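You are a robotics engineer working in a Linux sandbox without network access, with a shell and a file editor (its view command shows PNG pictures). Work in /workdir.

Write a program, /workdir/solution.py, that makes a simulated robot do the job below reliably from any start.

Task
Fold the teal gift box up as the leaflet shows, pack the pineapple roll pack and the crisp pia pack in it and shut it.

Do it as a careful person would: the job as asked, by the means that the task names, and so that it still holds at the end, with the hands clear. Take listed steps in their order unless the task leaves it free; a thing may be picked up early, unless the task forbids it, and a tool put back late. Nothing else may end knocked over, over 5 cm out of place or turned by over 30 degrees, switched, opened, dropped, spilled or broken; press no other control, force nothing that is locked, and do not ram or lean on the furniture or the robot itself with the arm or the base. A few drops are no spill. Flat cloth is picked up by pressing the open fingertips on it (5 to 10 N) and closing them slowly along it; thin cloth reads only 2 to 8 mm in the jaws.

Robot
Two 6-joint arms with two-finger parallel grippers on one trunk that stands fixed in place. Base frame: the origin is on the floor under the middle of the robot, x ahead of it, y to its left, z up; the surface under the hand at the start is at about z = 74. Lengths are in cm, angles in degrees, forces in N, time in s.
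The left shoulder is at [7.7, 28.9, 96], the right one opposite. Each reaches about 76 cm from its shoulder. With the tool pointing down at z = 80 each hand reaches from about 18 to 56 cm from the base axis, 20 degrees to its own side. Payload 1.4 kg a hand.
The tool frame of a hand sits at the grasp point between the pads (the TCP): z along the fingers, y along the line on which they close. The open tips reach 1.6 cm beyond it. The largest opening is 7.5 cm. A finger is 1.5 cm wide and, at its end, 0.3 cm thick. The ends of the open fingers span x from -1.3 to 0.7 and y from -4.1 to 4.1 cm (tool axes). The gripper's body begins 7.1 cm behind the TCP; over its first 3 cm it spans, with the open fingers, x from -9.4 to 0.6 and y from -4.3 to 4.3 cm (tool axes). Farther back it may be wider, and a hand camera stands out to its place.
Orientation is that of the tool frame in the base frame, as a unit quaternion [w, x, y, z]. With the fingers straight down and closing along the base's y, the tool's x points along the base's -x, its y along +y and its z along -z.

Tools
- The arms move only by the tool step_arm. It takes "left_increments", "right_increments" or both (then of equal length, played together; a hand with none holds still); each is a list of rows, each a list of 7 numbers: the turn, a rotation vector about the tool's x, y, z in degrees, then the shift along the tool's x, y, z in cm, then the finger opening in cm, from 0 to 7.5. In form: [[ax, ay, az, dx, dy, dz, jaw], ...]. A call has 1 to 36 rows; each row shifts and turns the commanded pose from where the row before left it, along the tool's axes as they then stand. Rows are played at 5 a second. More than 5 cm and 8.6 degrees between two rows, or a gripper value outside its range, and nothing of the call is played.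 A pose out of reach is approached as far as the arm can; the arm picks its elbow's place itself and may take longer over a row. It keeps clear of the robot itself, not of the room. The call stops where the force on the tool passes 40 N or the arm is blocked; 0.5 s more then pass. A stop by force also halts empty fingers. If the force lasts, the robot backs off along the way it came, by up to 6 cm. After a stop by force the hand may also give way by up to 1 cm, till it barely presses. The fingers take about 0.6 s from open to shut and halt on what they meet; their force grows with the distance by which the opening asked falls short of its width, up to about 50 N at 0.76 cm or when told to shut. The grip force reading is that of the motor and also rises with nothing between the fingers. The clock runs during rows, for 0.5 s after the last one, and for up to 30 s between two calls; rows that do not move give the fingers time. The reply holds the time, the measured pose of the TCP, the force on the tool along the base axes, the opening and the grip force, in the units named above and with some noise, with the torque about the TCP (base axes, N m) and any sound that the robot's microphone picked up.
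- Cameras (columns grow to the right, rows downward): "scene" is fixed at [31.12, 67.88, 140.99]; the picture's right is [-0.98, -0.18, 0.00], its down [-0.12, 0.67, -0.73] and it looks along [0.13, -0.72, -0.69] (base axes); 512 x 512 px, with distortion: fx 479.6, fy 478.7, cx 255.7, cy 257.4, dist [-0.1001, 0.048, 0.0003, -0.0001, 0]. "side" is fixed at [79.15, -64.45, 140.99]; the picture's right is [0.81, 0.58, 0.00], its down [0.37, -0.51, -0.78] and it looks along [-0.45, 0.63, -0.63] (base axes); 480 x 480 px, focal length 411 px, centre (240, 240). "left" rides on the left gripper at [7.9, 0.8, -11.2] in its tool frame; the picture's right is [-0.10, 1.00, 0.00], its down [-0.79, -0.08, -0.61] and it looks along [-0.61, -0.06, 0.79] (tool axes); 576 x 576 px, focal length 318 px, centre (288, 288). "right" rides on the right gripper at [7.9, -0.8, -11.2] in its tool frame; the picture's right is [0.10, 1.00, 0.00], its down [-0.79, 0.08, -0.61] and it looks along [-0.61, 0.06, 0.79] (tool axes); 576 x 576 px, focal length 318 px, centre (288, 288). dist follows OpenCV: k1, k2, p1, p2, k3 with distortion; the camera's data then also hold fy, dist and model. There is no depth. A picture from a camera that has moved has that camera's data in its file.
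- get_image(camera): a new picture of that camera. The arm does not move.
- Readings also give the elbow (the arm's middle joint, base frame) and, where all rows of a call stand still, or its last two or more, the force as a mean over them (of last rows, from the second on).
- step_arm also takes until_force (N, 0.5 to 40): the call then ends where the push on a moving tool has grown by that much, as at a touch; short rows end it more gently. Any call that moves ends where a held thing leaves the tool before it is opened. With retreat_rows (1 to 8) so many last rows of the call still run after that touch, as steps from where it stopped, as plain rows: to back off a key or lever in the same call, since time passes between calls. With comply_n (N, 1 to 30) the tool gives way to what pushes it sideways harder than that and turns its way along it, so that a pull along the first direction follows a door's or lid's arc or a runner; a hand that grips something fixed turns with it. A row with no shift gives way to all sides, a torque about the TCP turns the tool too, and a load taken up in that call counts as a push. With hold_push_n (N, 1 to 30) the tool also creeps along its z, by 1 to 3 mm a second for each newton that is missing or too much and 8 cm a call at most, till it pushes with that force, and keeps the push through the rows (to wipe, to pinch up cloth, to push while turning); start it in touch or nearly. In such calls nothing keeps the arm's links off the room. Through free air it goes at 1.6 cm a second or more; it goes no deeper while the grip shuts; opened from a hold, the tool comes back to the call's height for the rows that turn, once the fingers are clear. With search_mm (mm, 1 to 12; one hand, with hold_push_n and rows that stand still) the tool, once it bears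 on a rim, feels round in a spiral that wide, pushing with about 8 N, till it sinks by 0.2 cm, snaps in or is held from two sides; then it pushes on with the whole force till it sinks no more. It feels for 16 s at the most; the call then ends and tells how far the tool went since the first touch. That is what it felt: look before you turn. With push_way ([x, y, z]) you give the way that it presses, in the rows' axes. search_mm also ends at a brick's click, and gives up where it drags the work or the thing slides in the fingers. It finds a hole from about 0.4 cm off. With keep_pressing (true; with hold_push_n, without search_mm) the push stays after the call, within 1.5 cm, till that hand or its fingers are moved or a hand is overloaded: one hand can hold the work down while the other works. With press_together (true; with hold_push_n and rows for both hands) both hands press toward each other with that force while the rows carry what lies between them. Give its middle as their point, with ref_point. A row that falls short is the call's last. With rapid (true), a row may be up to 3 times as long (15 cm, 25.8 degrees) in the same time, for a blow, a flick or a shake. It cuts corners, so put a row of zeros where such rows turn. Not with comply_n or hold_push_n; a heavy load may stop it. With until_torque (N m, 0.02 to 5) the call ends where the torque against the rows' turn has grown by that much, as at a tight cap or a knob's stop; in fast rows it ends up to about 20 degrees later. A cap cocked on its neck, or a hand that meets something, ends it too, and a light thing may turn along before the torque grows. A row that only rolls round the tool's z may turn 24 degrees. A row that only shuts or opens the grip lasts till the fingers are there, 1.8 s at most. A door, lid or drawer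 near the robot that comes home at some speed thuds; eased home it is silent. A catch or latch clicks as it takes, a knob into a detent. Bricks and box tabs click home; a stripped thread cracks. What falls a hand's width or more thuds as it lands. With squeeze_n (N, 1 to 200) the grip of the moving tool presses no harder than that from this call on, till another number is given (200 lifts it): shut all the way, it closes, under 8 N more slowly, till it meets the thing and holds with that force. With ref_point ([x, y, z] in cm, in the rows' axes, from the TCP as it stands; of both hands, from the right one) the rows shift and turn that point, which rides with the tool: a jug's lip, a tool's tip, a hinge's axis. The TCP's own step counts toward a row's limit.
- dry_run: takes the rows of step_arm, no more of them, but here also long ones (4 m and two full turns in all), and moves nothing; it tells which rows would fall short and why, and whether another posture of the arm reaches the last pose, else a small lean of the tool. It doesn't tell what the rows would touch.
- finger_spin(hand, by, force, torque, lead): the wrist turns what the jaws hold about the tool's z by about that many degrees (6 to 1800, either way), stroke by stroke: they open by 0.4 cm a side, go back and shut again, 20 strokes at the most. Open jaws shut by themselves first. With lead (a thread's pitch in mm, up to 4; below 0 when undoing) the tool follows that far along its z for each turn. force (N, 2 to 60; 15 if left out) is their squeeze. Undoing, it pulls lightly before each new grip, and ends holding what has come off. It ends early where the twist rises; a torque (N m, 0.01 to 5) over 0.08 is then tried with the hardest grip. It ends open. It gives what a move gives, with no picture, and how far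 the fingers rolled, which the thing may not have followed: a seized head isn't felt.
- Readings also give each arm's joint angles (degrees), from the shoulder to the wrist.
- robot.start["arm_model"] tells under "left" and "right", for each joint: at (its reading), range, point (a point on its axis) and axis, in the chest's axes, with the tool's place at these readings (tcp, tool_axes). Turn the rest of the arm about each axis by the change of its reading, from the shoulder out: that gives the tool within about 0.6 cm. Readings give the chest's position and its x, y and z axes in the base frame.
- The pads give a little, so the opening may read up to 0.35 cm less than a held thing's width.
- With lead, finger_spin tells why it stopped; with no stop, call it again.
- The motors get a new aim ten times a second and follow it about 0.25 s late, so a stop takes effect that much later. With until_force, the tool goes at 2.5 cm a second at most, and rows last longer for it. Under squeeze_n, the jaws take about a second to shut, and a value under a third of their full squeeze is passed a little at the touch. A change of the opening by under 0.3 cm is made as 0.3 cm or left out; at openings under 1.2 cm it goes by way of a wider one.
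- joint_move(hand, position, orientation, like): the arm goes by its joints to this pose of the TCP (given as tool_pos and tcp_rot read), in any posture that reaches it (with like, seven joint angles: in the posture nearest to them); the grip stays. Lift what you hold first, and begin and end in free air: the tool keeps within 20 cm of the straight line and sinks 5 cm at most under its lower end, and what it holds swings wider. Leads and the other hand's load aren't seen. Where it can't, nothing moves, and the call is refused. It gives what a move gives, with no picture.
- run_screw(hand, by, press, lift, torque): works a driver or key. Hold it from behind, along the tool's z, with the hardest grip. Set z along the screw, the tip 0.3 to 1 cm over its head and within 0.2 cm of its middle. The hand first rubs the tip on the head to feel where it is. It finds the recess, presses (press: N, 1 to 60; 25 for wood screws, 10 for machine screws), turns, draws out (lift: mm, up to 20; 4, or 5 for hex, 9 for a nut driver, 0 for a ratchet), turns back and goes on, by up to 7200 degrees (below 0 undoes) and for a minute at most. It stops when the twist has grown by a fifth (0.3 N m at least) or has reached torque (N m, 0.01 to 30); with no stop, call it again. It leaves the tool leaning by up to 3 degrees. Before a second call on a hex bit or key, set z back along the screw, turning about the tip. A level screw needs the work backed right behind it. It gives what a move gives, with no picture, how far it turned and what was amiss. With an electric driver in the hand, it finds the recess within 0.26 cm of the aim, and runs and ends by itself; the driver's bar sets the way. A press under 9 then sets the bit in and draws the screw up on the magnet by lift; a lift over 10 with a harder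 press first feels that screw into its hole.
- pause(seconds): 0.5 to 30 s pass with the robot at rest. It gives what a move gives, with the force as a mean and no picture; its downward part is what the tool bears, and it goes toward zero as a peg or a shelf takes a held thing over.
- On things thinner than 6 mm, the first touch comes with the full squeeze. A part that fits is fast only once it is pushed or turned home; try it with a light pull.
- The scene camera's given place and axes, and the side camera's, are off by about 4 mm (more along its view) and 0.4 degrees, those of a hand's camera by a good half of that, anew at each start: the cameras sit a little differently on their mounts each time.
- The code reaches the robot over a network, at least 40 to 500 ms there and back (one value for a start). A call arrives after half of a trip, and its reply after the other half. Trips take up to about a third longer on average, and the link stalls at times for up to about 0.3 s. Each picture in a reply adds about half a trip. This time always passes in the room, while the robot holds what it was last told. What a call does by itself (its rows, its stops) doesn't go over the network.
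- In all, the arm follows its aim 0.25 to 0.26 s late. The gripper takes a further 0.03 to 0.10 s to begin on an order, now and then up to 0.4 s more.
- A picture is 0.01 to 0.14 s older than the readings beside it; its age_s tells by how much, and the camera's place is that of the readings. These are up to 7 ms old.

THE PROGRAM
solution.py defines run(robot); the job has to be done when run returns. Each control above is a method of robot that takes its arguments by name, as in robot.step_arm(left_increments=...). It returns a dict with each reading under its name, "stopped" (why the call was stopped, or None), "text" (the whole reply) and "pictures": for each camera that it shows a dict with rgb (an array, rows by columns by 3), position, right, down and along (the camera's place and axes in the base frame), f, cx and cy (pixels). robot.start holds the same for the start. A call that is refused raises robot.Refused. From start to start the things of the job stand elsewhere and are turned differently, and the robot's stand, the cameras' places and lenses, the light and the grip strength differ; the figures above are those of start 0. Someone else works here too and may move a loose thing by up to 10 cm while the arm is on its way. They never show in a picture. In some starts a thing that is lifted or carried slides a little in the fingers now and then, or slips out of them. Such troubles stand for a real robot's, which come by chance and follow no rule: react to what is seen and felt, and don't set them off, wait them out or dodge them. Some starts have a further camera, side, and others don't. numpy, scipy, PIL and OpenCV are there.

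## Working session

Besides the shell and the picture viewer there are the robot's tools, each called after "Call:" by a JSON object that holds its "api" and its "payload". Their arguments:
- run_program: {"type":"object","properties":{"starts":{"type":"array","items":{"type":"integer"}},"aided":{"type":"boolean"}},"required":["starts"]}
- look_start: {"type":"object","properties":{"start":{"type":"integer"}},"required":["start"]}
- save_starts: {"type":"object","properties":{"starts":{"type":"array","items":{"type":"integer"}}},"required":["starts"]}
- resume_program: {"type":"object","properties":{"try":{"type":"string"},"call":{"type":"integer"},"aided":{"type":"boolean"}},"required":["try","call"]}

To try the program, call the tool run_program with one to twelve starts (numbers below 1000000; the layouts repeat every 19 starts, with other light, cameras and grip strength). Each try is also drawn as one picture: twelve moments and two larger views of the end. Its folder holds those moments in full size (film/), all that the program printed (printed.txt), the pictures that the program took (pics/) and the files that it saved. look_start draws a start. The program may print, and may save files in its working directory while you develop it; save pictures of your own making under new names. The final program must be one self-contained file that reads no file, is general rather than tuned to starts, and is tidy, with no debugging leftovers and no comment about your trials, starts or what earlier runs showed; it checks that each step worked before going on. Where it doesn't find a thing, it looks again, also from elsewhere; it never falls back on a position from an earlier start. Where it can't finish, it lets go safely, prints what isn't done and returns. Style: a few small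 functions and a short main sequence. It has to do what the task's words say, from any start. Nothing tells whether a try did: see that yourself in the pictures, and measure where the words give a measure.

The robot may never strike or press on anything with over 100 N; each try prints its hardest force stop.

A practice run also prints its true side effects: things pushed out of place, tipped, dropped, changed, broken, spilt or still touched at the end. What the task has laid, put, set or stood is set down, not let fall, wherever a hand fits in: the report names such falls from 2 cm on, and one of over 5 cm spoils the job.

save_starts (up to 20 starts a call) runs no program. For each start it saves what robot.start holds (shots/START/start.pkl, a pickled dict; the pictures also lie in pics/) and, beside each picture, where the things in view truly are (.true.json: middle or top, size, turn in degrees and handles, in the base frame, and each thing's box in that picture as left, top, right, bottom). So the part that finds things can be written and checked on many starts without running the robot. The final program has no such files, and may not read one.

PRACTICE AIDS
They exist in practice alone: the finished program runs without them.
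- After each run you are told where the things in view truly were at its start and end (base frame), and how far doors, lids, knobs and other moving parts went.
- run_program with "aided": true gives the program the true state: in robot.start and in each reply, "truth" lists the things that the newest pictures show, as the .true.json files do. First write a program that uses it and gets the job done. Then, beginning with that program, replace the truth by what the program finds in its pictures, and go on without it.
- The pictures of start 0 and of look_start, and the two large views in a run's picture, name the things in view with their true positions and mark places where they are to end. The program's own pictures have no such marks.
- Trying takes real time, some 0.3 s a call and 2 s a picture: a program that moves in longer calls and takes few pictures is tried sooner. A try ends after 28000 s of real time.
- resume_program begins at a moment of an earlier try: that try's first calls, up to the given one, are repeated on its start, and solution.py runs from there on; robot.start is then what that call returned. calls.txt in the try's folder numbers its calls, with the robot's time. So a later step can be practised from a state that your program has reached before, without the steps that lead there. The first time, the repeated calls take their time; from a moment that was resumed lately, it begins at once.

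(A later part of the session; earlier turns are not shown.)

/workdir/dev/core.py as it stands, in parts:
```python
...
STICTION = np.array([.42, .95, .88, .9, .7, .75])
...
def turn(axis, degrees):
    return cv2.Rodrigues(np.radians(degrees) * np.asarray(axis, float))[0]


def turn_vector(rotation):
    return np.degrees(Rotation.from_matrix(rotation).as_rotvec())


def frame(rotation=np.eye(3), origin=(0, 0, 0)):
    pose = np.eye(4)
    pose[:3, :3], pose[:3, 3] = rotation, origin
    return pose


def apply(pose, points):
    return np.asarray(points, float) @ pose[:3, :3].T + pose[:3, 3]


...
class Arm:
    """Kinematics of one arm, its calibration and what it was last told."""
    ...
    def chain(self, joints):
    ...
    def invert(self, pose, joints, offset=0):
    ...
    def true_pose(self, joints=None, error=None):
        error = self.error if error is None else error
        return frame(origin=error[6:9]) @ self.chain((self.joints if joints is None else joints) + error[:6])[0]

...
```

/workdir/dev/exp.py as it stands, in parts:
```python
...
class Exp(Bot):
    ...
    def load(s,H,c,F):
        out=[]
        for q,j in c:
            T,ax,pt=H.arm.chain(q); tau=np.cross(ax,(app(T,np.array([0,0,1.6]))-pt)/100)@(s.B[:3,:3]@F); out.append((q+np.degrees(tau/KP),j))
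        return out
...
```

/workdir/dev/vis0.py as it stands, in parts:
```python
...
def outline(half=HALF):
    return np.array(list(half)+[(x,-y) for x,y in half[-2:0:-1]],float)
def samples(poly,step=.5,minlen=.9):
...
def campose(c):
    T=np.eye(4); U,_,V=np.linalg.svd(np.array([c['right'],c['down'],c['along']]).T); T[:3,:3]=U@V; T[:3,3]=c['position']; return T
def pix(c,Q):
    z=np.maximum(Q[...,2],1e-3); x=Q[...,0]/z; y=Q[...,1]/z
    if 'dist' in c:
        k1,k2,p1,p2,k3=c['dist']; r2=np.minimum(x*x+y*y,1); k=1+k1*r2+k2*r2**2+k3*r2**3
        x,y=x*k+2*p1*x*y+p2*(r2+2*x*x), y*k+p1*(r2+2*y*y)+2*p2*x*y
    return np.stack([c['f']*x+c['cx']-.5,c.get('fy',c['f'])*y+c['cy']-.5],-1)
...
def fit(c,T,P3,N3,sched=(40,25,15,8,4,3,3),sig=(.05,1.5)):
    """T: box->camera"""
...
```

Call:
{"api": "run_program", "payload": {"starts": [0,13,2], "aided": true}}

```text
start 0: the program ran to its end; ended at 160 s after 139 calls; force stops 0; side effects: none; picture: runs/087_start0/film.png
truly, at the start (base frame, cm): teal gift box middle [40.6, -2.6, 74.1], turned -77.0 degrees; pineapple roll pack middle [43.1, 26.3, 74.9], turned -55.0 degrees; teal gift box inside top [41.0, -2.5, 74.3], turned -77.0 degrees; crisp pia pack middle [38.5, -33.0, 74.9], turned 35.0 degrees; teal gift box right front ear middle [34.4, -14.9, 74.1], turned to -0.0 degrees (shut 90.0, open 0.0); teal gift box left front ear middle [29.7, 5.8, 74.1], turned to -0.0 degrees (shut 90.0, open 0.0); teal gift box left wall top middle [37.3, 11.8, 74.1], turned to 0.0 degrees (shut 90.0, open 0.0); teal gift box right outer wall middle [43.1, -13.7, 74.1], turned to -0.0 degrees (shut 90.0, open 0.0); teal gift box left outer wall middle [38.1, 8.5, 74.1], turned to -0.0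 degrees (shut 90.0, open 0.0); teal gift box left inner wall middle [36.6, 15.0, 74.1], turned to 0.0 degrees (shut 90.0, open 0.0); teal gift box right wall top middle [43.9, -17.0, 74.1], turned to 0.0 degrees (shut 90.0, open 0.0); teal gift box right inner wall middle [44.6, -20.3, 74.1], turned to 0.0 degrees (shut 90.0, open 0.0); teal gift box front wall middle [31.9, -4.6, 74.1], turned to 0.0 degrees (shut 90.0, open 0.0); teal gift box right back ear middle [51.6, -11.0, 74.1], turned to 0.0 degrees (shut 90.0, open 0.0); teal gift box left back ear middle [46.9, 9.7, 74.1], turned to 0.0 degrees (shut 90.0, open 0.0); teal gift box back wall middle [49.4, -0.6, 74.1], turned to -0.0 degrees (shut 90.0, open 0.0)
truly, at the end (base frame, cm): teal gift box middle [40.6, -2.6, 74.1], turned -77.0 degrees; pineapple roll pack middle [43.1, 26.3, 74.9], turned -55.0 degrees; teal gift box inside top [41.0, -2.5, 74.3], turned -77.0 degrees; crisp pia pack middle [38.5, -33.0, 74.9], turned 35.0 degrees; teal gift box right front ear middle [34.4, -14.9, 74.1], turned to -0.0 degrees (shut 90.0, open 0.0); teal gift box left inner wall middle [36.6, 15.0, 74.1], turned to 0.0 degrees (shut 90.0, open 0.0); teal gift box right inner wall middle [44.6, -20.3, 74.1], turned to 0.0 degrees (shut 90.0, open 0.0); teal gift box right wall top middle [43.9, -17.0, 74.1], turned to 0.0 degrees (shut 90.0, open 0.0); teal gift box left wall top middle [37.3, 11.8, 74.1], turned to 0.0 degrees (shut 90.0, open 0.0); teal gift box right outer wall middle [43.1, -13.7, 74.1], turned to -0.0 degrees (shut 90.0, open 0.0); teal gift box left outer wall middle [38.1, 8.5, 74.1], turned to -0.0 degrees (shut 90.0, open 0.0); teal gift box left front ear middle [29.7, 5.8, 74.1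], turned to -0.0 degrees (shut 90.0, open 0.0); teal gift box front wall middle [31.9, -4.6, 74.1], turned to 0.0 degrees (shut 90.0, open 0.0); teal gift box left back ear middle [46.9, 9.7, 74.1], turned to 0.0 degrees (shut 90.0, open 0.0); teal gift box right back ear middle [51.6, -11.0, 74.1], turned to 0.0 degrees (shut 90.0, open 0.0); teal gift box left lid wing middle [55.9, 10.6, 74.1], turned to 0.0 degrees (shut 90.0, open 0.0)
truly, parts that move: teal gift box right front ear turns from 90 (shut) to 0 (open) degrees: -0 at the start, -0 to -0 on the way, -0 at the end; teal gift box left front ear turns from 90 (shut) to 0 (open) degrees: -0 at the start, -0 to -0 on the way, -0 at the end; teal gift box left wall top turns from 90 (shut) to 0 (open) degrees: 0 at the start, 0 to 0 on the way, 0 at the end; teal gift box right outer wall turns from 90 (shut) to 0 (open) degrees: -0 at the start, -0 to -0 on the way, -0 at the end; teal gift box left outer wall turns from 90 (shut) to 0 (open) degrees: -0 at the start, -0 to -0 on the way, -0 at the end; teal gift box left inner wall turns from 90 (shut) to 0 (open) degrees: 0 at the start, 0 to 0 on the way, 0 at the end; teal gift box right wall top turns from 90 (shut) to 0 (open) degrees: 0 at the start, 0 to 0 on the way, 0 at the end; teal gift box right inner wall turns from 90 (shut) to 0 (open) degrees: 0 at the start, 0 to 0 on the way, 0 at the end
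68 491.90612030029297 604.6615386009216

start 13: the program ran to its end; ended at 157 s after 139 calls; force stops 0; side effects: none; picture: runs/087_start13/film.png
truly, at the start (base frame, cm): teal gift box middle [39.0, 6.1, 74.1], turned -84.0 degrees; pineapple roll pack middle [51.3, 38.8, 74.9], turned 54.0 degrees; teal gift box inside top [39.4, 6.1, 74.3], turned -84.0 degrees; crisp pia pack middle [45.7, -29.1, 74.9], turned -45.0 degrees; teal gift box left outer wall middle [37.8, 17.4, 74.1], turned to -0.0 degrees (shut 90.0, open 0.0); teal gift box left wall top middle [37.5, 20.8, 74.1], turned to 0.0 degrees (shut 90.0, open 0.0); teal gift box right front ear middle [31.3, -5.4, 74.1], turned to -0.0 degrees (shut 90.0, open 0.0); teal gift box left inner wall middle [37.1, 24.1, 74.1], turned to 0.0 degrees (shut 90.0, open 0.0); teal gift box left front ear middle [29.1, 15.8, 74.1], turned to -0.0 degrees (shut 90.0, open 0.0); teal gift box right wall top middle [40.5, -8.6, 74.1], turned to 0.0 degrees (shut 90.0, open 0.0); teal gift box right inner wall middle [40.9, -11.9, 74.1], turned to 0.0 degrees (shut 90.0, open 0.0); teal gift box right outer wall middle [40.2, -5.2, 74.1], turned to -0.0 degrees (shut 90.0, open 0.0); teal gift box left back ear middle [46.7, 17.6, 74.1], turned to 0.0 degrees (shut 90.0, open 0.0); teal gift box front wall middle [30.1, 5.2, 74.1], turned to 0.0 degrees (shut 90.0, open 0.0); teal gift box back wall middle [47.9, 7.0, 74.1], turned to -0.0 degrees (shut 90.0, open 0.0); teal gift box right back ear middle [48.9, -3.6, 74.1], turned to 0.0 degrees (shut 90.0, open 0.0)
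truly, at the end (base frame, cm): teal gift box middle [39.0, 6.1, 74.1], turned -84.0 degrees; pineapple roll pack middle [51.3, 38.8, 74.9], turned 54.0 degrees; teal gift box inside top [39.4, 6.1, 74.3], turned -84.0 degrees; crisp pia pack middle [45.7, -29.1, 74.9], turned -45.0 degrees; teal gift box left inner wall middle [37.1, 24.1, 74.1], turned to 0.0 degrees (shut 90.0, open 0.0); teal gift box left wall top middle [37.5, 20.8, 74.1], turned to 0.0 degrees (shut 90.0, open 0.0); teal gift box left front ear middle [29.1, 15.8, 74.1], turned to -0.0 degrees (shut 90.0, open 0.0); teal gift box left outer wall middle [37.8, 17.4, 74.1], turned to -0.0 degrees (shut 90.0, open 0.0); teal gift box left back ear middle [46.7, 17.6, 74.1], turned to 0.0 degrees (shut 90.0, open 0.0); teal gift box right inner wall middle [40.9, -11.9, 74.1], turned to 0.0 degrees (shut 90.0, open 0.0); teal gift box right wall top middle [40.5, -8.6, 74.1], turned to 0.0 degrees (shut 90.0, open 0.0); teal gift box front wall middle [30.1, 5.2, 74.1], turned to 0.0 degrees (shut 90.0, open 0.0); teal gift box right front ear middle [31.3, -5.4, 74.1], turned to -0.0 degrees (shut 90.0, open 0.0); teal gift box right outer wall middle [40.2, -5.2, 74.1], turned to -0.0 degrees (shut 90.0, open 0.0); teal gift box left lid wing middle [55.8, 17.3, 74.1], turned to 0.0 degrees (shut 90.0, open 0.0); teal gift box back wall middle [47.9, 7.0, 74.1], turned to -0.0 degrees (shut 90.0, open 0.0)
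truly, parts that move: teal gift box left outer wall turns from 90 (shut) to 0 (open) degrees: -0 at the start, -0 to -0 on the way, -0 at the end; teal gift box left wall top turns from 90 (shut) to 0 (open) degrees: 0 at the start, 0 to 0 on the way, 0 at the end; teal gift box right front ear turns from 90 (shut) to 0 (open) degrees: -0 at the start, -0 to -0 on the way, -0 at the end; teal gift box left inner wall turns from 90 (shut) to 0 (open) degrees: 0 at the start, 0 to 0 on the way, 0 at the end; teal gift box left front ear turns from 90 (shut) to 0 (open) degrees: -0 at the start, -0 to -0 on the way, -0 at the end; teal gift box right wall top turns from 90 (shut) to 0 (open) degrees: 0 at the start, 0 to 0 on the way, 0 at the end; teal gift box right inner wall turns from 90 (shut) to 0 (open) degrees: 0 at the start, 0 to 0 on the way, 0 at the end; teal gift box right outer wall turns from 90 (shut) to 0 (open) degrees: -0 at the start, -0 to -0 on the way, -0 at the end
68 490.79311966896057 604.4770450592041

start 2: the program ran to its end; ended at 161 s after 139 calls; force stops 0; side effects: none; picture: runs/087_start2/film.png
truly, at the start (base frame, cm): teal gift box middle [33.9, 9.9, 74.1], turned -100.0 degrees; pineapple roll pack middle [54.3, 34.4, 74.9], turned 66.0 degrees; teal gift box inside top [34.3, 9.9, 74.3], turned -100.0 degrees; crisp pia pack middle [30.1, -18.4, 74.9], turned -28.0 degrees; teal gift box right wall top middle [31.3, -4.6, 74.1], turned to 0.0 degrees (shut 90.0, open 0.0); teal gift box right inner wall middle [30.7, -7.9, 74.1], turned to 0.0 degrees (shut 90.0, open 0.0); teal gift box right outer wall middle [31.9, -1.3, 74.1], turned to -0.0 degrees (shut 90.0, open 0.0); teal gift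 box right front ear middle [23.3, 1.0, 74.1], turned to -0.0 degrees (shut 90.0, open 0.0); teal gift box right back ear middle [40.7, -2.1, 74.1], turned to 0.0 degrees (shut 90.0, open 0.0); teal gift box front wall middle [25.1, 11.5, 74.1], turned to 0.0 degrees (shut 90.0, open 0.0); teal gift box back wall middle [42.7, 8.3, 74.1], turned to -0.0 degrees (shut 90.0, open 0.0); teal gift box right lid wing middle [49.8, -2.5, 74.1], turned to 0.0 degrees (shut 90.0, open 0.0); teal gift box left front ear middle [27.1, 21.9, 74.1], turned to -0.0 degrees (shut 90.0, open 0.0); teal gift box lid middle [51.4, 6.8, 74.1], turned to -0.0 degrees (shut 90.0, open 0.0); teal gift box left outer wall middle [35.9, 21.1, 74.1], turned to -0.0 degrees (shut 90.0, open 0.0); teal gift box left inner wall middle [37.1, 27.8, 74.1], turned to 0.0 degrees (shut 90.0, open 0.0)
truly, at the end (base frame, cm): teal gift box middle [33.9, 9.9, 74.1], turned -100.0 degrees; pineapple roll pack middle [54.3, 34.4, 74.9], turned 66.0 degrees; teal gift box inside top [34.3, 9.9, 74.3], turned -100.0 degrees; crisp pia pack middle [30.1, -18.4, 74.9], turned -28.0 degrees; teal gift box left inner wall middle [37.1, 27.8, 74.1], turned to 0.0 degrees (shut 90.0, open 0.0); teal gift box left front ear middle [27.1, 21.9, 74.1], turned to -0.0 degrees (shut 90.0, open 0.0); teal gift box left wall top middle [36.5, 24.5, 74.1], turned to 0.0 degrees (shut 90.0, open 0.0); teal gift box left outer wall middle [35.9, 21.1, 74.1], turned to -0.0 degrees (shut 90.0, open 0.0); teal gift box left back ear middle [44.4, 18.8, 74.1], turned to 0.0 degrees (shut 90.0, open 0.0); teal gift box front wall middle [25.1, 11.5, 74.1], turned to 0.0 degrees (shut 90.0, open 0.0); teal gift box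 right inner wall middle [30.7, -7.9, 74.1], turned to 0.0 degrees (shut 90.0, open 0.0); teal gift box back wall middle [42.7, 8.3, 74.1], turned to -0.0 degrees (shut 90.0, open 0.0); teal gift box right wall top middle [31.3, -4.6, 74.1], turned to 0.0 degrees (shut 90.0, open 0.0); teal gift box left lid wing middle [53.1, 16.1, 74.1], turned to 0.0 degrees (shut 90.0, open 0.0); teal gift box right outer wall middle [31.9, -1.3, 74.1], turned to -0.0 degrees (shut 90.0, open 0.0); teal gift box right front ear middle [23.3, 1.0, 74.1], turned to -0.0 degrees (shut 90.0, open 0.0)
truly, parts that move: teal gift box right wall top turns from 90 (shut) to 0 (open) degrees: 0 at the start, 0 to 0 on the way, 0 at the end; teal gift box right inner wall turns from 90 (shut) to 0 (open) degrees: 0 at the start, 0 to 0 on the way, 0 at the end; teal gift box right outer wall turns from 90 (shut) to 0 (open) degrees: -0 at the start, -0 to -0 on the way, -0 at the end; teal gift box right front ear turns from 90 (shut) to 0 (open) degrees: -0 at the start, -0 to -0 on the way, -0 at the end; teal gift box right back ear turns from 90 (shut) to 0 (open) degrees: 0 at the start, 0 to 0 on the way, 0 at the end; teal gift box front wall turns from 90 (shut) to 0 (open) degrees: 0 at the start, 0 to 0 on the way, 0 at the end; teal gift box back wall turns from 90 (shut) to 0 (open) degrees: -0 at the start, -0 to -0 on the way, -0 at the end; teal gift box right lid wing turns from 90 (shut) to 0 (open) degrees: 0 at the start, 0 to 0 on the way, 0 at the end
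68 491.60606145858765 605.5566778182983
```

```bash
cd /workdir && cat > dev/k1.py <<'E'
import pickle,sys
from core import *
import vis0
from scipy.optimize import least_squares
np.set_printoptions(precision=2,suppress=True,linewidth=200)
P,N,_=vis0.samples(vis0.outline()); P3=np.c_[P,[.2]*len(P)]; N3=np.c_[N,0*N[:,0]]
if (np.cross(vis0.outline()[:-1],vis0.outline()[1:]).sum()>0): N3=-N3
OUT={}
for s in (0,13,2):
    start,box,data=pickle.load(open(f'runs/087_start{s}/data.pkl','rb'))
    for side in('left','right'):
        A=Arm(start,side,start['arm_model'][side]); mount=np.linalg.inv(A.reading)@vis0.campose(start['pictures'][side])
        D=[(start['pictures'][side],A.reading,A.joints,np.zeros(6),A.force,A.torque)]+[d[1:] for d in data if d[0]==side]
        Q=[A.invert(vis0.campose(d[0])@np.linalg.inv(mount),d[2])[0] for d in D]
        print(s,side,'creep',np.abs(np.array(Q)-[d[2] for d in D]).max(0),'mount',mount[:3,3])
        err=np.zeros(9)
        for it in range(3):
            rec=[]
            for d,q in zip(D,Q):
                C=A.true_pose(q,err)@mount
                T,n,full,sc=vis0.fit(d[0],np.linalg.inv(C)@box,P3,N3,sched=(40,25,15,8,4,3,3) if it==0 else (15,8,4,3,2,2),sig=(.1,3))
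                if T is None: continue
                good=(np.abs(full)<1).sum()
                if good>40 and good>.8*n: rec.append((q,box@np.linalg.inv(T)@np.linalg.inv(mount),d[3],d[4],d[5],good,np.nanstd(full[np.abs(full)<2])))
            def res(x): 
                o=[]
                for q,Tt,*_ in rec:
                    T=A.true_pose(q,x); o+=[*(T[:3,3]-Tt[:3,3]),*(.25*turn_vector(T[:3,:3]@Tt[:3,:3].T))]
                return np.r_[o,x*.03]
            r=least_squares(res,err,loss='soft_l1',f_scale=.3); err=r.x; e=r.fun[:-9].reshape(-1,6)
        print(len(rec),len(D),err,'rms',e.std(0)*[1,1,1,4,4,4],'px',np.median([r[6] for r in rec]).round(2),'start pos err',A.true_pose(Q[0],err)[:3,3]-A.reading[:3,3])
        OUT[s,side]=(A,rec,err)
pickle.dump(OUT,open('/tmp/k1.pkl','wb'))
E
dev/py dev/k1.py 2>&1 | grep -v Warn
```

```text
  if (np.cross(vis0.outline()[:-1],vis0.outline()[1:]).sum()>0): N3=-N3
0 left creep [0.11 0.13 0.24 0.28 0.15 0.2 ] mount [  8.01   0.74 -11.14]
35 35 [-1.22 -0.4   0.42 -5.69 -2.07 -0.68 -2.7  -0.34 -0.15] rms [0.29 0.16 0.18 0.32 0.22 0.34] px 0.45 start pos err [-0.73 -1.41 -0.32]
0 right creep [0.08 0.29 0.51 0.54 0.21 0.22] mount [  7.9   -0.87 -11.19]
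35 35 [-0.32 -0.45  0.57  2.14 -0.74  3.07  0.98 -0.26 -0.51] rms [0.21 0.16 0.17 0.33 0.23 0.26] px 0.44 start pos err [-0.07 -0.42 -0.28]
13 left creep [0.12 0.14 0.25 0.23 0.14 0.21] mount [  8.03   0.69 -11.12]
34 35 [-0.51 -0.15  0.36  3.09 -0.65  1.38  1.07 -0.12 -0.24] rms [0.22 0.14 0.12 0.38 0.28 0.21] px 0.47 start pos err [-0.26  0.34 -0.02]
13 right creep [0.14 0.18 0.35 0.3  0.19 0.22] mount [  7.89  -0.89 -11.22]
35 35 [ 1.05 -0.12 -0.3  -2.2   2.93 -3.82 -1.25  0.48 -0.17] rms [0.2  0.15 0.17 0.32 0.19 0.23] px 0.45 start pos err [-0.24  0.56 -0.22]
2 left creep [0.18 0.44 0.82 1.22 0.33 0.55] mount [  8.03   0.74 -11.12]
33 35 [-0.62 -0.33  0.43 -0.34 -1.02 -0.7   0.05 -0.15 -0.34] rms [0.26 0.2  0.15 0.34 0.26 0.27] px 0.48 start pos err [-0.   -0.16 -0.44]
2 right creep [0.19 0.32 0.53 0.61 0.29 0.43] mount [  7.96  -0.85 -11.2 ]
35 35 [ 0.37 -0.04  0.05 -2.58  1.58 -1.25 -1.33  0.41 -0.06] rms [0.16 0.15 0.22 0.27 0.3  0.31] px 0.44 start pos err [-0.4   0.87 -0.26]
```

```bash
cd /workdir && cat > dev/k2.py <<'E'
import pickle,sys
from core import *
from scipy.optimize import least_squares
np.set_printoptions(precision=2,suppress=True,linewidth=220)
OUT=pickle.load(open('/tmp/k1.pkl','rb'))
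def grav(A,q):
    F,ax,pt=A.chain(q); g=np.zeros(6); ms=[(2,(pt[1]+pt[2])/2,1.5),(3,(pt[2]+pt[3])/2,1.),(4,pt[3],.45),(5,pt[4],.4),(6,apply(F,(-3,0,-12)),.8)]
    for k,c,m in ms:
        for j in range(k): g[j]+=np.cross((c-pt[j])/100,[0,0,-9.8*m])@ax[j]
    return g
CAM=frame(origin=(7.9,0,-11.2))
def model(A,x,q,g,d):
    c=frame(origin=A.pivots[1])
    return c@frame(turn(x[9:12],1),x[6:9])@np.linalg.inv(c)@A.chain(q+x[:6]+x[18:24]*g+x[24:30]*d+x[30:36]*np.tanh(g/.15)+x[36:42]*np.sin(np.radians(q))+x[42:48]*np.cos(np.radians(q)))[0]@CAM@frame(turn(x[12:15],1),x[15:18])@np.linalg.inv(CAM)
B=list(range(9)); r=lambda a,b:list(range(a,b))
for name,idx in [('base',B),('+rot',B+r(9,12)),('+cam',B+r(12,18)),('+g',B+r(19,24)),('+drag',B+r(24,30)),('+gsign',B+r(33,36)),('+cam+g',B+r(12,18)+r(19,24)),('+cam+g+gs',B+r(12,18)+r(19,24)+r(33,36)),('+sin',B+r(36,48)),('all',r(0,48))]:
    E=[]
    for key,(A,rec,err) in OUT.items():
        G=[grav(A,r_[0]) for r_ in rec]
        def res(y):
            x=np.zeros(48); x[idx]=y; o=[]
            for (q,Tt,drag,*_),g in zip(rec,G):
                T=model(A,x,q,g,drag/STICTION); o+=[*(T[:3,3]-Tt[:3,3]),*(.3*turn_vector(T[:3,:3]@Tt[:3,:3].T))]
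            return np.r_[o,y*.05]
        s=least_squares(res,np.zeros(len(idx)),loss='soft_l1',f_scale=.3); e=s.fun[:-len(idx)].reshape(-1,6); E.append(e)
        if name in sys.argv: print('   ',key,s.x)
    print(name,len(idx),np.vstack(E).std(0)*[1,1,1,3.3,3.3,3.3])
E
dev/py dev/k2.py +g +drag +cam +gsign 2>&1 | grep -v Warn
```

```text
base 9 [0.23 0.16 0.17 0.33 0.24 0.28]
+rot 12 [0.22 0.15 0.15 0.29 0.24 0.28]
    (0, 'left') [-1.13 -0.56  0.61 -5.78 -2.1  -0.3  -2.68 -0.5  -0.32 -0.09  0.03  0.25  0.01  0.22 -0.23]
    (0, 'right') [-0.22 -0.55  0.86  1.99 -0.79  1.59  1.16 -0.23 -0.51  0.21 -0.04  1.5   0.07  0.39 -0.12]
    (13, 'left') [-0.25 -0.32  0.61  3.11 -0.84  0.77  1.25 -0.05 -0.46 -0.56  0.09 -0.72 -0.09 -0.21 -0.26]
    (13, 'right') [ 1.07 -0.16 -0.49 -1.94  2.88 -1.97 -1.19  0.51 -0.46  0.14  0.04 -1.89 -0.07 -0.32 -0.23]
    (2, 'left') [-0.33 -0.51  0.17  0.03 -1.14 -0.22 -0.2  -0.04 -0.58 -0.29  0.13  0.15 -0.09  0.34 -0.02]
    (2, 'right') [ 0.37 -0.08 -0.22 -2.25  1.6  -0.65 -1.38  0.4  -0.32  0.03  0.   -0.62 -0.12 -0.12 -0.1 ]
+cam 15 [0.2  0.15 0.16 0.32 0.24 0.28]
    (0, 'left') [-1.15 -2.43  0.46 -5.64 -2.09 -0.53 -2.44 -0.39 -0.53  0.11  0.06  0.94  0.73 -0.4 ]
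    (0, 'right') [-0.36 -1.65  0.16  2.07 -0.83  3.05  1.09 -0.19 -0.69  0.07  0.13  0.85  1.04  1.12]
    (13, 'left') [-0.55 -0.41 -0.63  2.79 -0.57  1.4   1.07 -0.17 -0.26  0.02  0.2   0.89  0.04 -0.39]
    (13, 'right') [ 1.05 -0.86 -0.95 -2.31  2.9  -3.82 -1.2   0.53 -0.33  0.04  0.14  0.9   0.89 -0.41]
    (2, 'left') [-0.49 -1.06 -0.9  -0.47 -0.95 -0.47  0.12 -0.11 -0.44  0.04  0.3   0.71  0.3  -0.05]
    (2, 'right') [ 0.42 -1.   -0.23 -2.58  1.64 -1.2  -1.26  0.43 -0.27  0.05  0.06  0.84  0.19 -0.27]
+g 14 [0.18 0.16 0.16 0.28 0.24 0.27]
    (0, 'left') [-1.23 -0.31  0.07 -5.5  -2.05 -0.63 -2.82 -0.32 -0.23 -0.15 -0.04 -0.14 -0.14 -0.13 -0.07]
    (0, 'right') [-0.35 -0.11  0.07  2.27 -0.75  3.05  0.77 -0.29 -0.51 -0.19 -0.13 -0.09 -0.16 -0.11 -0.06]
    (13, 'left') [-0.56  0.01  0.15  3.13 -0.65  1.32  0.98 -0.12 -0.23 -0.14 -0.09 -0.07 -0.07 -0.07 -0.08]
    (13, 'right') [ 1.07 -0.11 -0.36 -2.17  2.98 -3.78 -1.28  0.46 -0.19 -0.08 -0.06 -0.12 -0.21 -0.14 -0.01]
    (2, 'left') [-0.61 -0.26  0.21 -0.15 -0.98 -0.63 -0.   -0.12 -0.4  -0.1  -0.14 -0.14 -0.11 -0.   -0.06]
    (2, 'right') [ 0.41 -0.06  0.07 -2.6   1.64 -1.19 -1.33  0.39 -0.06 -0.07 -0.05 -0.1  -0.24 -0.16 -0.02]
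+drag 15 [0.21 0.14 0.16 0.32 0.23 0.25]
    (0, 'left') [-1.24 -0.43  0.44 -6.13 -2.15 -0.65 -2.7  -0.37 -0.14  0.52  0.19 -0.3 ]
    (0, 'right') [-0.32 -0.46  0.51  1.9  -0.8   3.09  0.96 -0.26 -0.52  0.37  0.17  0.32]
    (13, 'left') [-0.54 -0.14  0.28  2.85 -0.59  1.38  1.04 -0.15 -0.24  0.4  -0.03  0.15]
    (13, 'right') [ 1.06 -0.19 -0.31 -2.48  2.9  -3.82 -1.25  0.49 -0.19  0.47  0.14  0.29]
    (2, 'left') [-0.57 -0.33  0.34 -0.5  -0.96 -0.57  0.02 -0.13 -0.35  0.34  0.03  0.16]
    (2, 'right') [ 0.41 -0.05 -0.02 -2.86  1.66 -1.21 -1.34  0.38 -0.08  0.45 -0.06  0.26]
+gsign 12 [0.2  0.16 0.17 0.31 0.2  0.27]
+cam+g 20 [0.17 0.14 0.15 0.26 0.22 0.27]
+cam+g+gs 23 [0.17 0.14 0.15 0.25 0.23 0.26]
+sin 21 [0.17 0.14 0.15 0.29 0.24 0.26]
all 48 [0.12 0.11 0.12 0.2  0.21 0.22]
```

```bash
cd /workdir && dev/py - <<'E'
import pickle,cv2,numpy as np
ims=[]
for s in (0,2,5,9):
    st=pickle.load(open(f'shots/{s}/start.pkl','rb'))
    ims.append(np.hstack([cv2.resize(st['pictures'][c]['rgb'][250:400,160:440],None,fx=2.2,fy=2.2,interpolation=cv2.INTER_CUBIC) for c in('left','right')]))
cv2.imwrite('/tmp/a.png',np.vstack(ims)[...,::-1])
E
```

```text
(no output)
```

View /tmp/a.png

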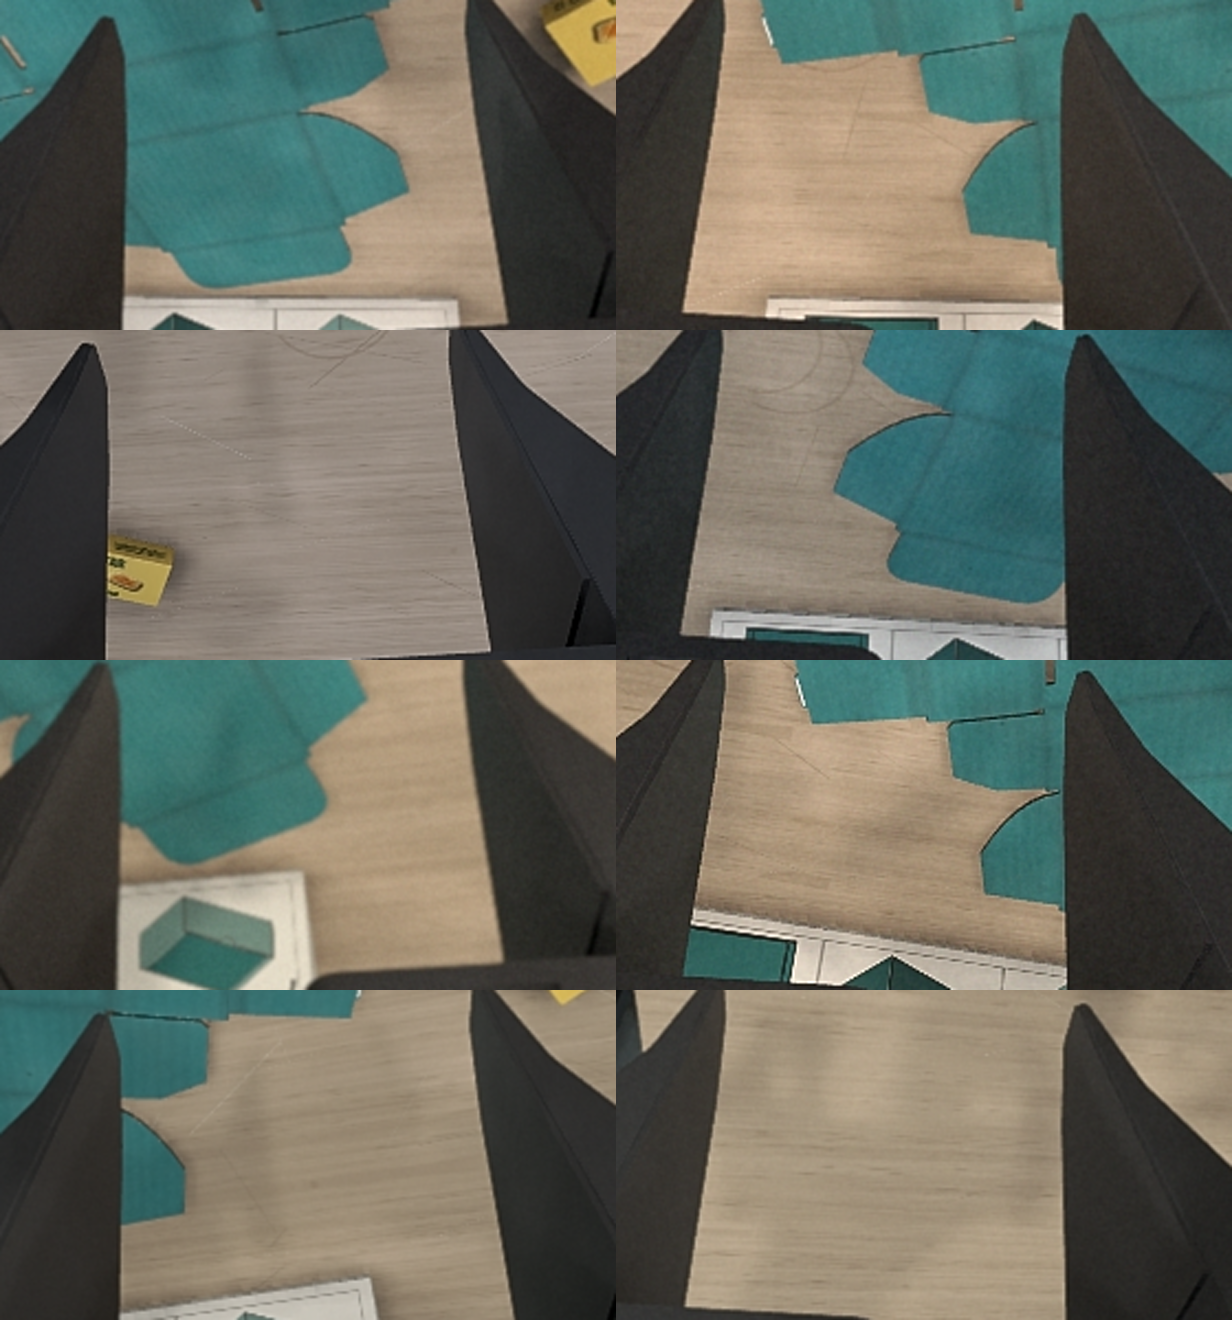

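```bash
cd /workdir && dev/py - <<'E'
import pickle,cv2,numpy as np
ims=[]
for s,idx in ((0,(10,22)),(13,(15,50)),(2,(30,60))):
    start,box,data=pickle.load(open(f'runs/087_start{s}/data.pkl','rb'))
    ims.append(np.vstack([data[i][1]['rgb'][:400] for i in idx]))
cv2.imwrite('/tmp/a.png',np.hstack(ims)[...,::-1])
E
```

```text
(no output)
```

View /tmp/a.png

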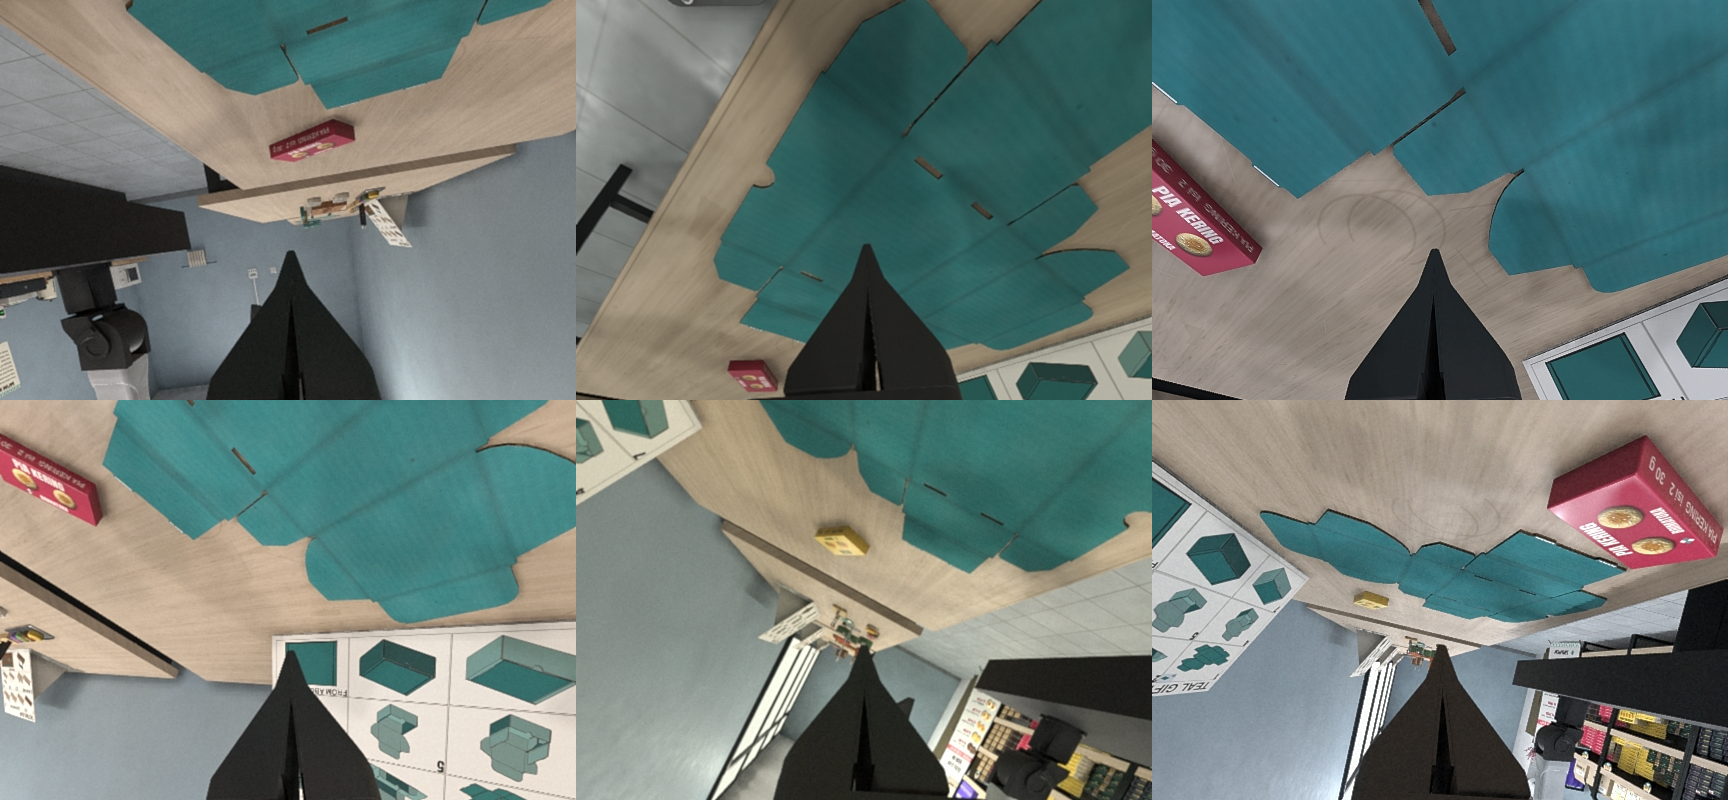

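```bash
cd /workdir && dev/py - <<'E'
import pickle
from core import *
import vis0
np.set_printoptions(precision=2,suppress=True,linewidth=220)
rows={}; Z=[1.2,.9,.6,.3,0,-.5,-1,-2,-3]; M={'left':[],'right':[]}
for s in range(19):
    st=pickle.load(open(f'shots/{s}/start.pkl','rb'))
    for side in('left','right'):
        A=Arm(st,side,st['arm_model'][side]); c=st['pictures'][side]; mount=np.linalg.inv(A.reading)@vis0.campose(c); M[side].append([*mount[:3,3],*turn_vector(mount[:3,:3]),c['f'],c['cx'],c['cy'],A.width])
        y,z=np.meshgrid(np.arange(-7,7,.02),np.arange(3,-4,-.02)); uv=vis0.pix(c,apply(np.linalg.inv(mount),np.stack([.55+0*y,y,z],-1))).astype(np.float32)
        g=cv2.remap(c['rgb'][...,1].astype(np.float32),uv[...,0],uv[...,1],cv2.INTER_LINEAR)
        for f in(1,-1):
            gg=g[:,350:] if f>0 else g[:,:350][:,::-1]; dark=np.median(gg[190:210,200:215]); bg=np.median(gg[40:60,150:250]); m=gg<(dark+min(bg,2.5*dark))/2
            n,l=cv2.connectedComponents(m.astype(np.uint8)); m=l==l[200,207]; top=np.argmax(m.any(1)); 
            r=[3-.02*top,.02*np.nonzero(m[top+3])[0].mean()]
            for zz in Z: i=np.nonzero(m[min(349,top+int((1.5-zz)/.02))])[0]; r+=[.02*i.min(),.02*i.max()]
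            rows.setdefault((side,f),[]).append(r)
for k,v in rows.items(): v=np.array(v); print(k,np.median(v,0)); print('    sd',(v-np.median(v,0)).std(0)[:6])
for k,v in M.items(): print(k,np.mean(v,0),np.std(v,0))
E
```

```text
('left', 1) [1.82 4.01 3.78 4.16 3.72 4.2  3.64 4.26 3.58 4.32 3.5  4.38 3.4  4.48 3.32 4.58 3.18 4.9  3.04 5.4 ]
    sd [0.49 1.11 0.82 1.05 0.8  1.03]
('left', -1) [1.82 3.99 3.74 4.12 3.64 4.18 3.58 4.24 3.44 4.3  3.34 4.34 3.2  4.42 3.1  4.52 2.9  4.88 2.68 5.28]
    sd [0.3  0.2  0.17 0.19 0.17 0.18]
('right', 1) [1.52 3.77 3.5  3.94 3.4  4.   3.3  4.04 3.2  4.1  3.1  4.16 2.96 4.24 2.86 4.34 2.66 4.7  2.46 5.12]
    sd [0.64 0.95 1.12 1.13 1.1  1.09]
('right', -1) [1.58 4.09 3.86 4.22 3.76 4.26 3.7  4.32 3.62 4.38 3.54 4.44 3.46 4.54 3.4  4.64 3.24 4.94 3.12 5.34]
    sd [0.66 1.21 1.   1.33 0.97 1.28]
left [  8.02   0.72 -11.14 -28.42 -31.35  91.79 317.5  288.   288.     7.5 ] [0.02 0.02 0.02 0.07 0.07 0.08 0.   0.   0.   0.01]
right [  7.9   -0.87 -11.2  -30.58 -27.7   81.11 317.5  288.   288.     7.5 ] [0.02 0.01 0.02 0.07 0.07 0.05 0.   0.   0.   0.01]
```

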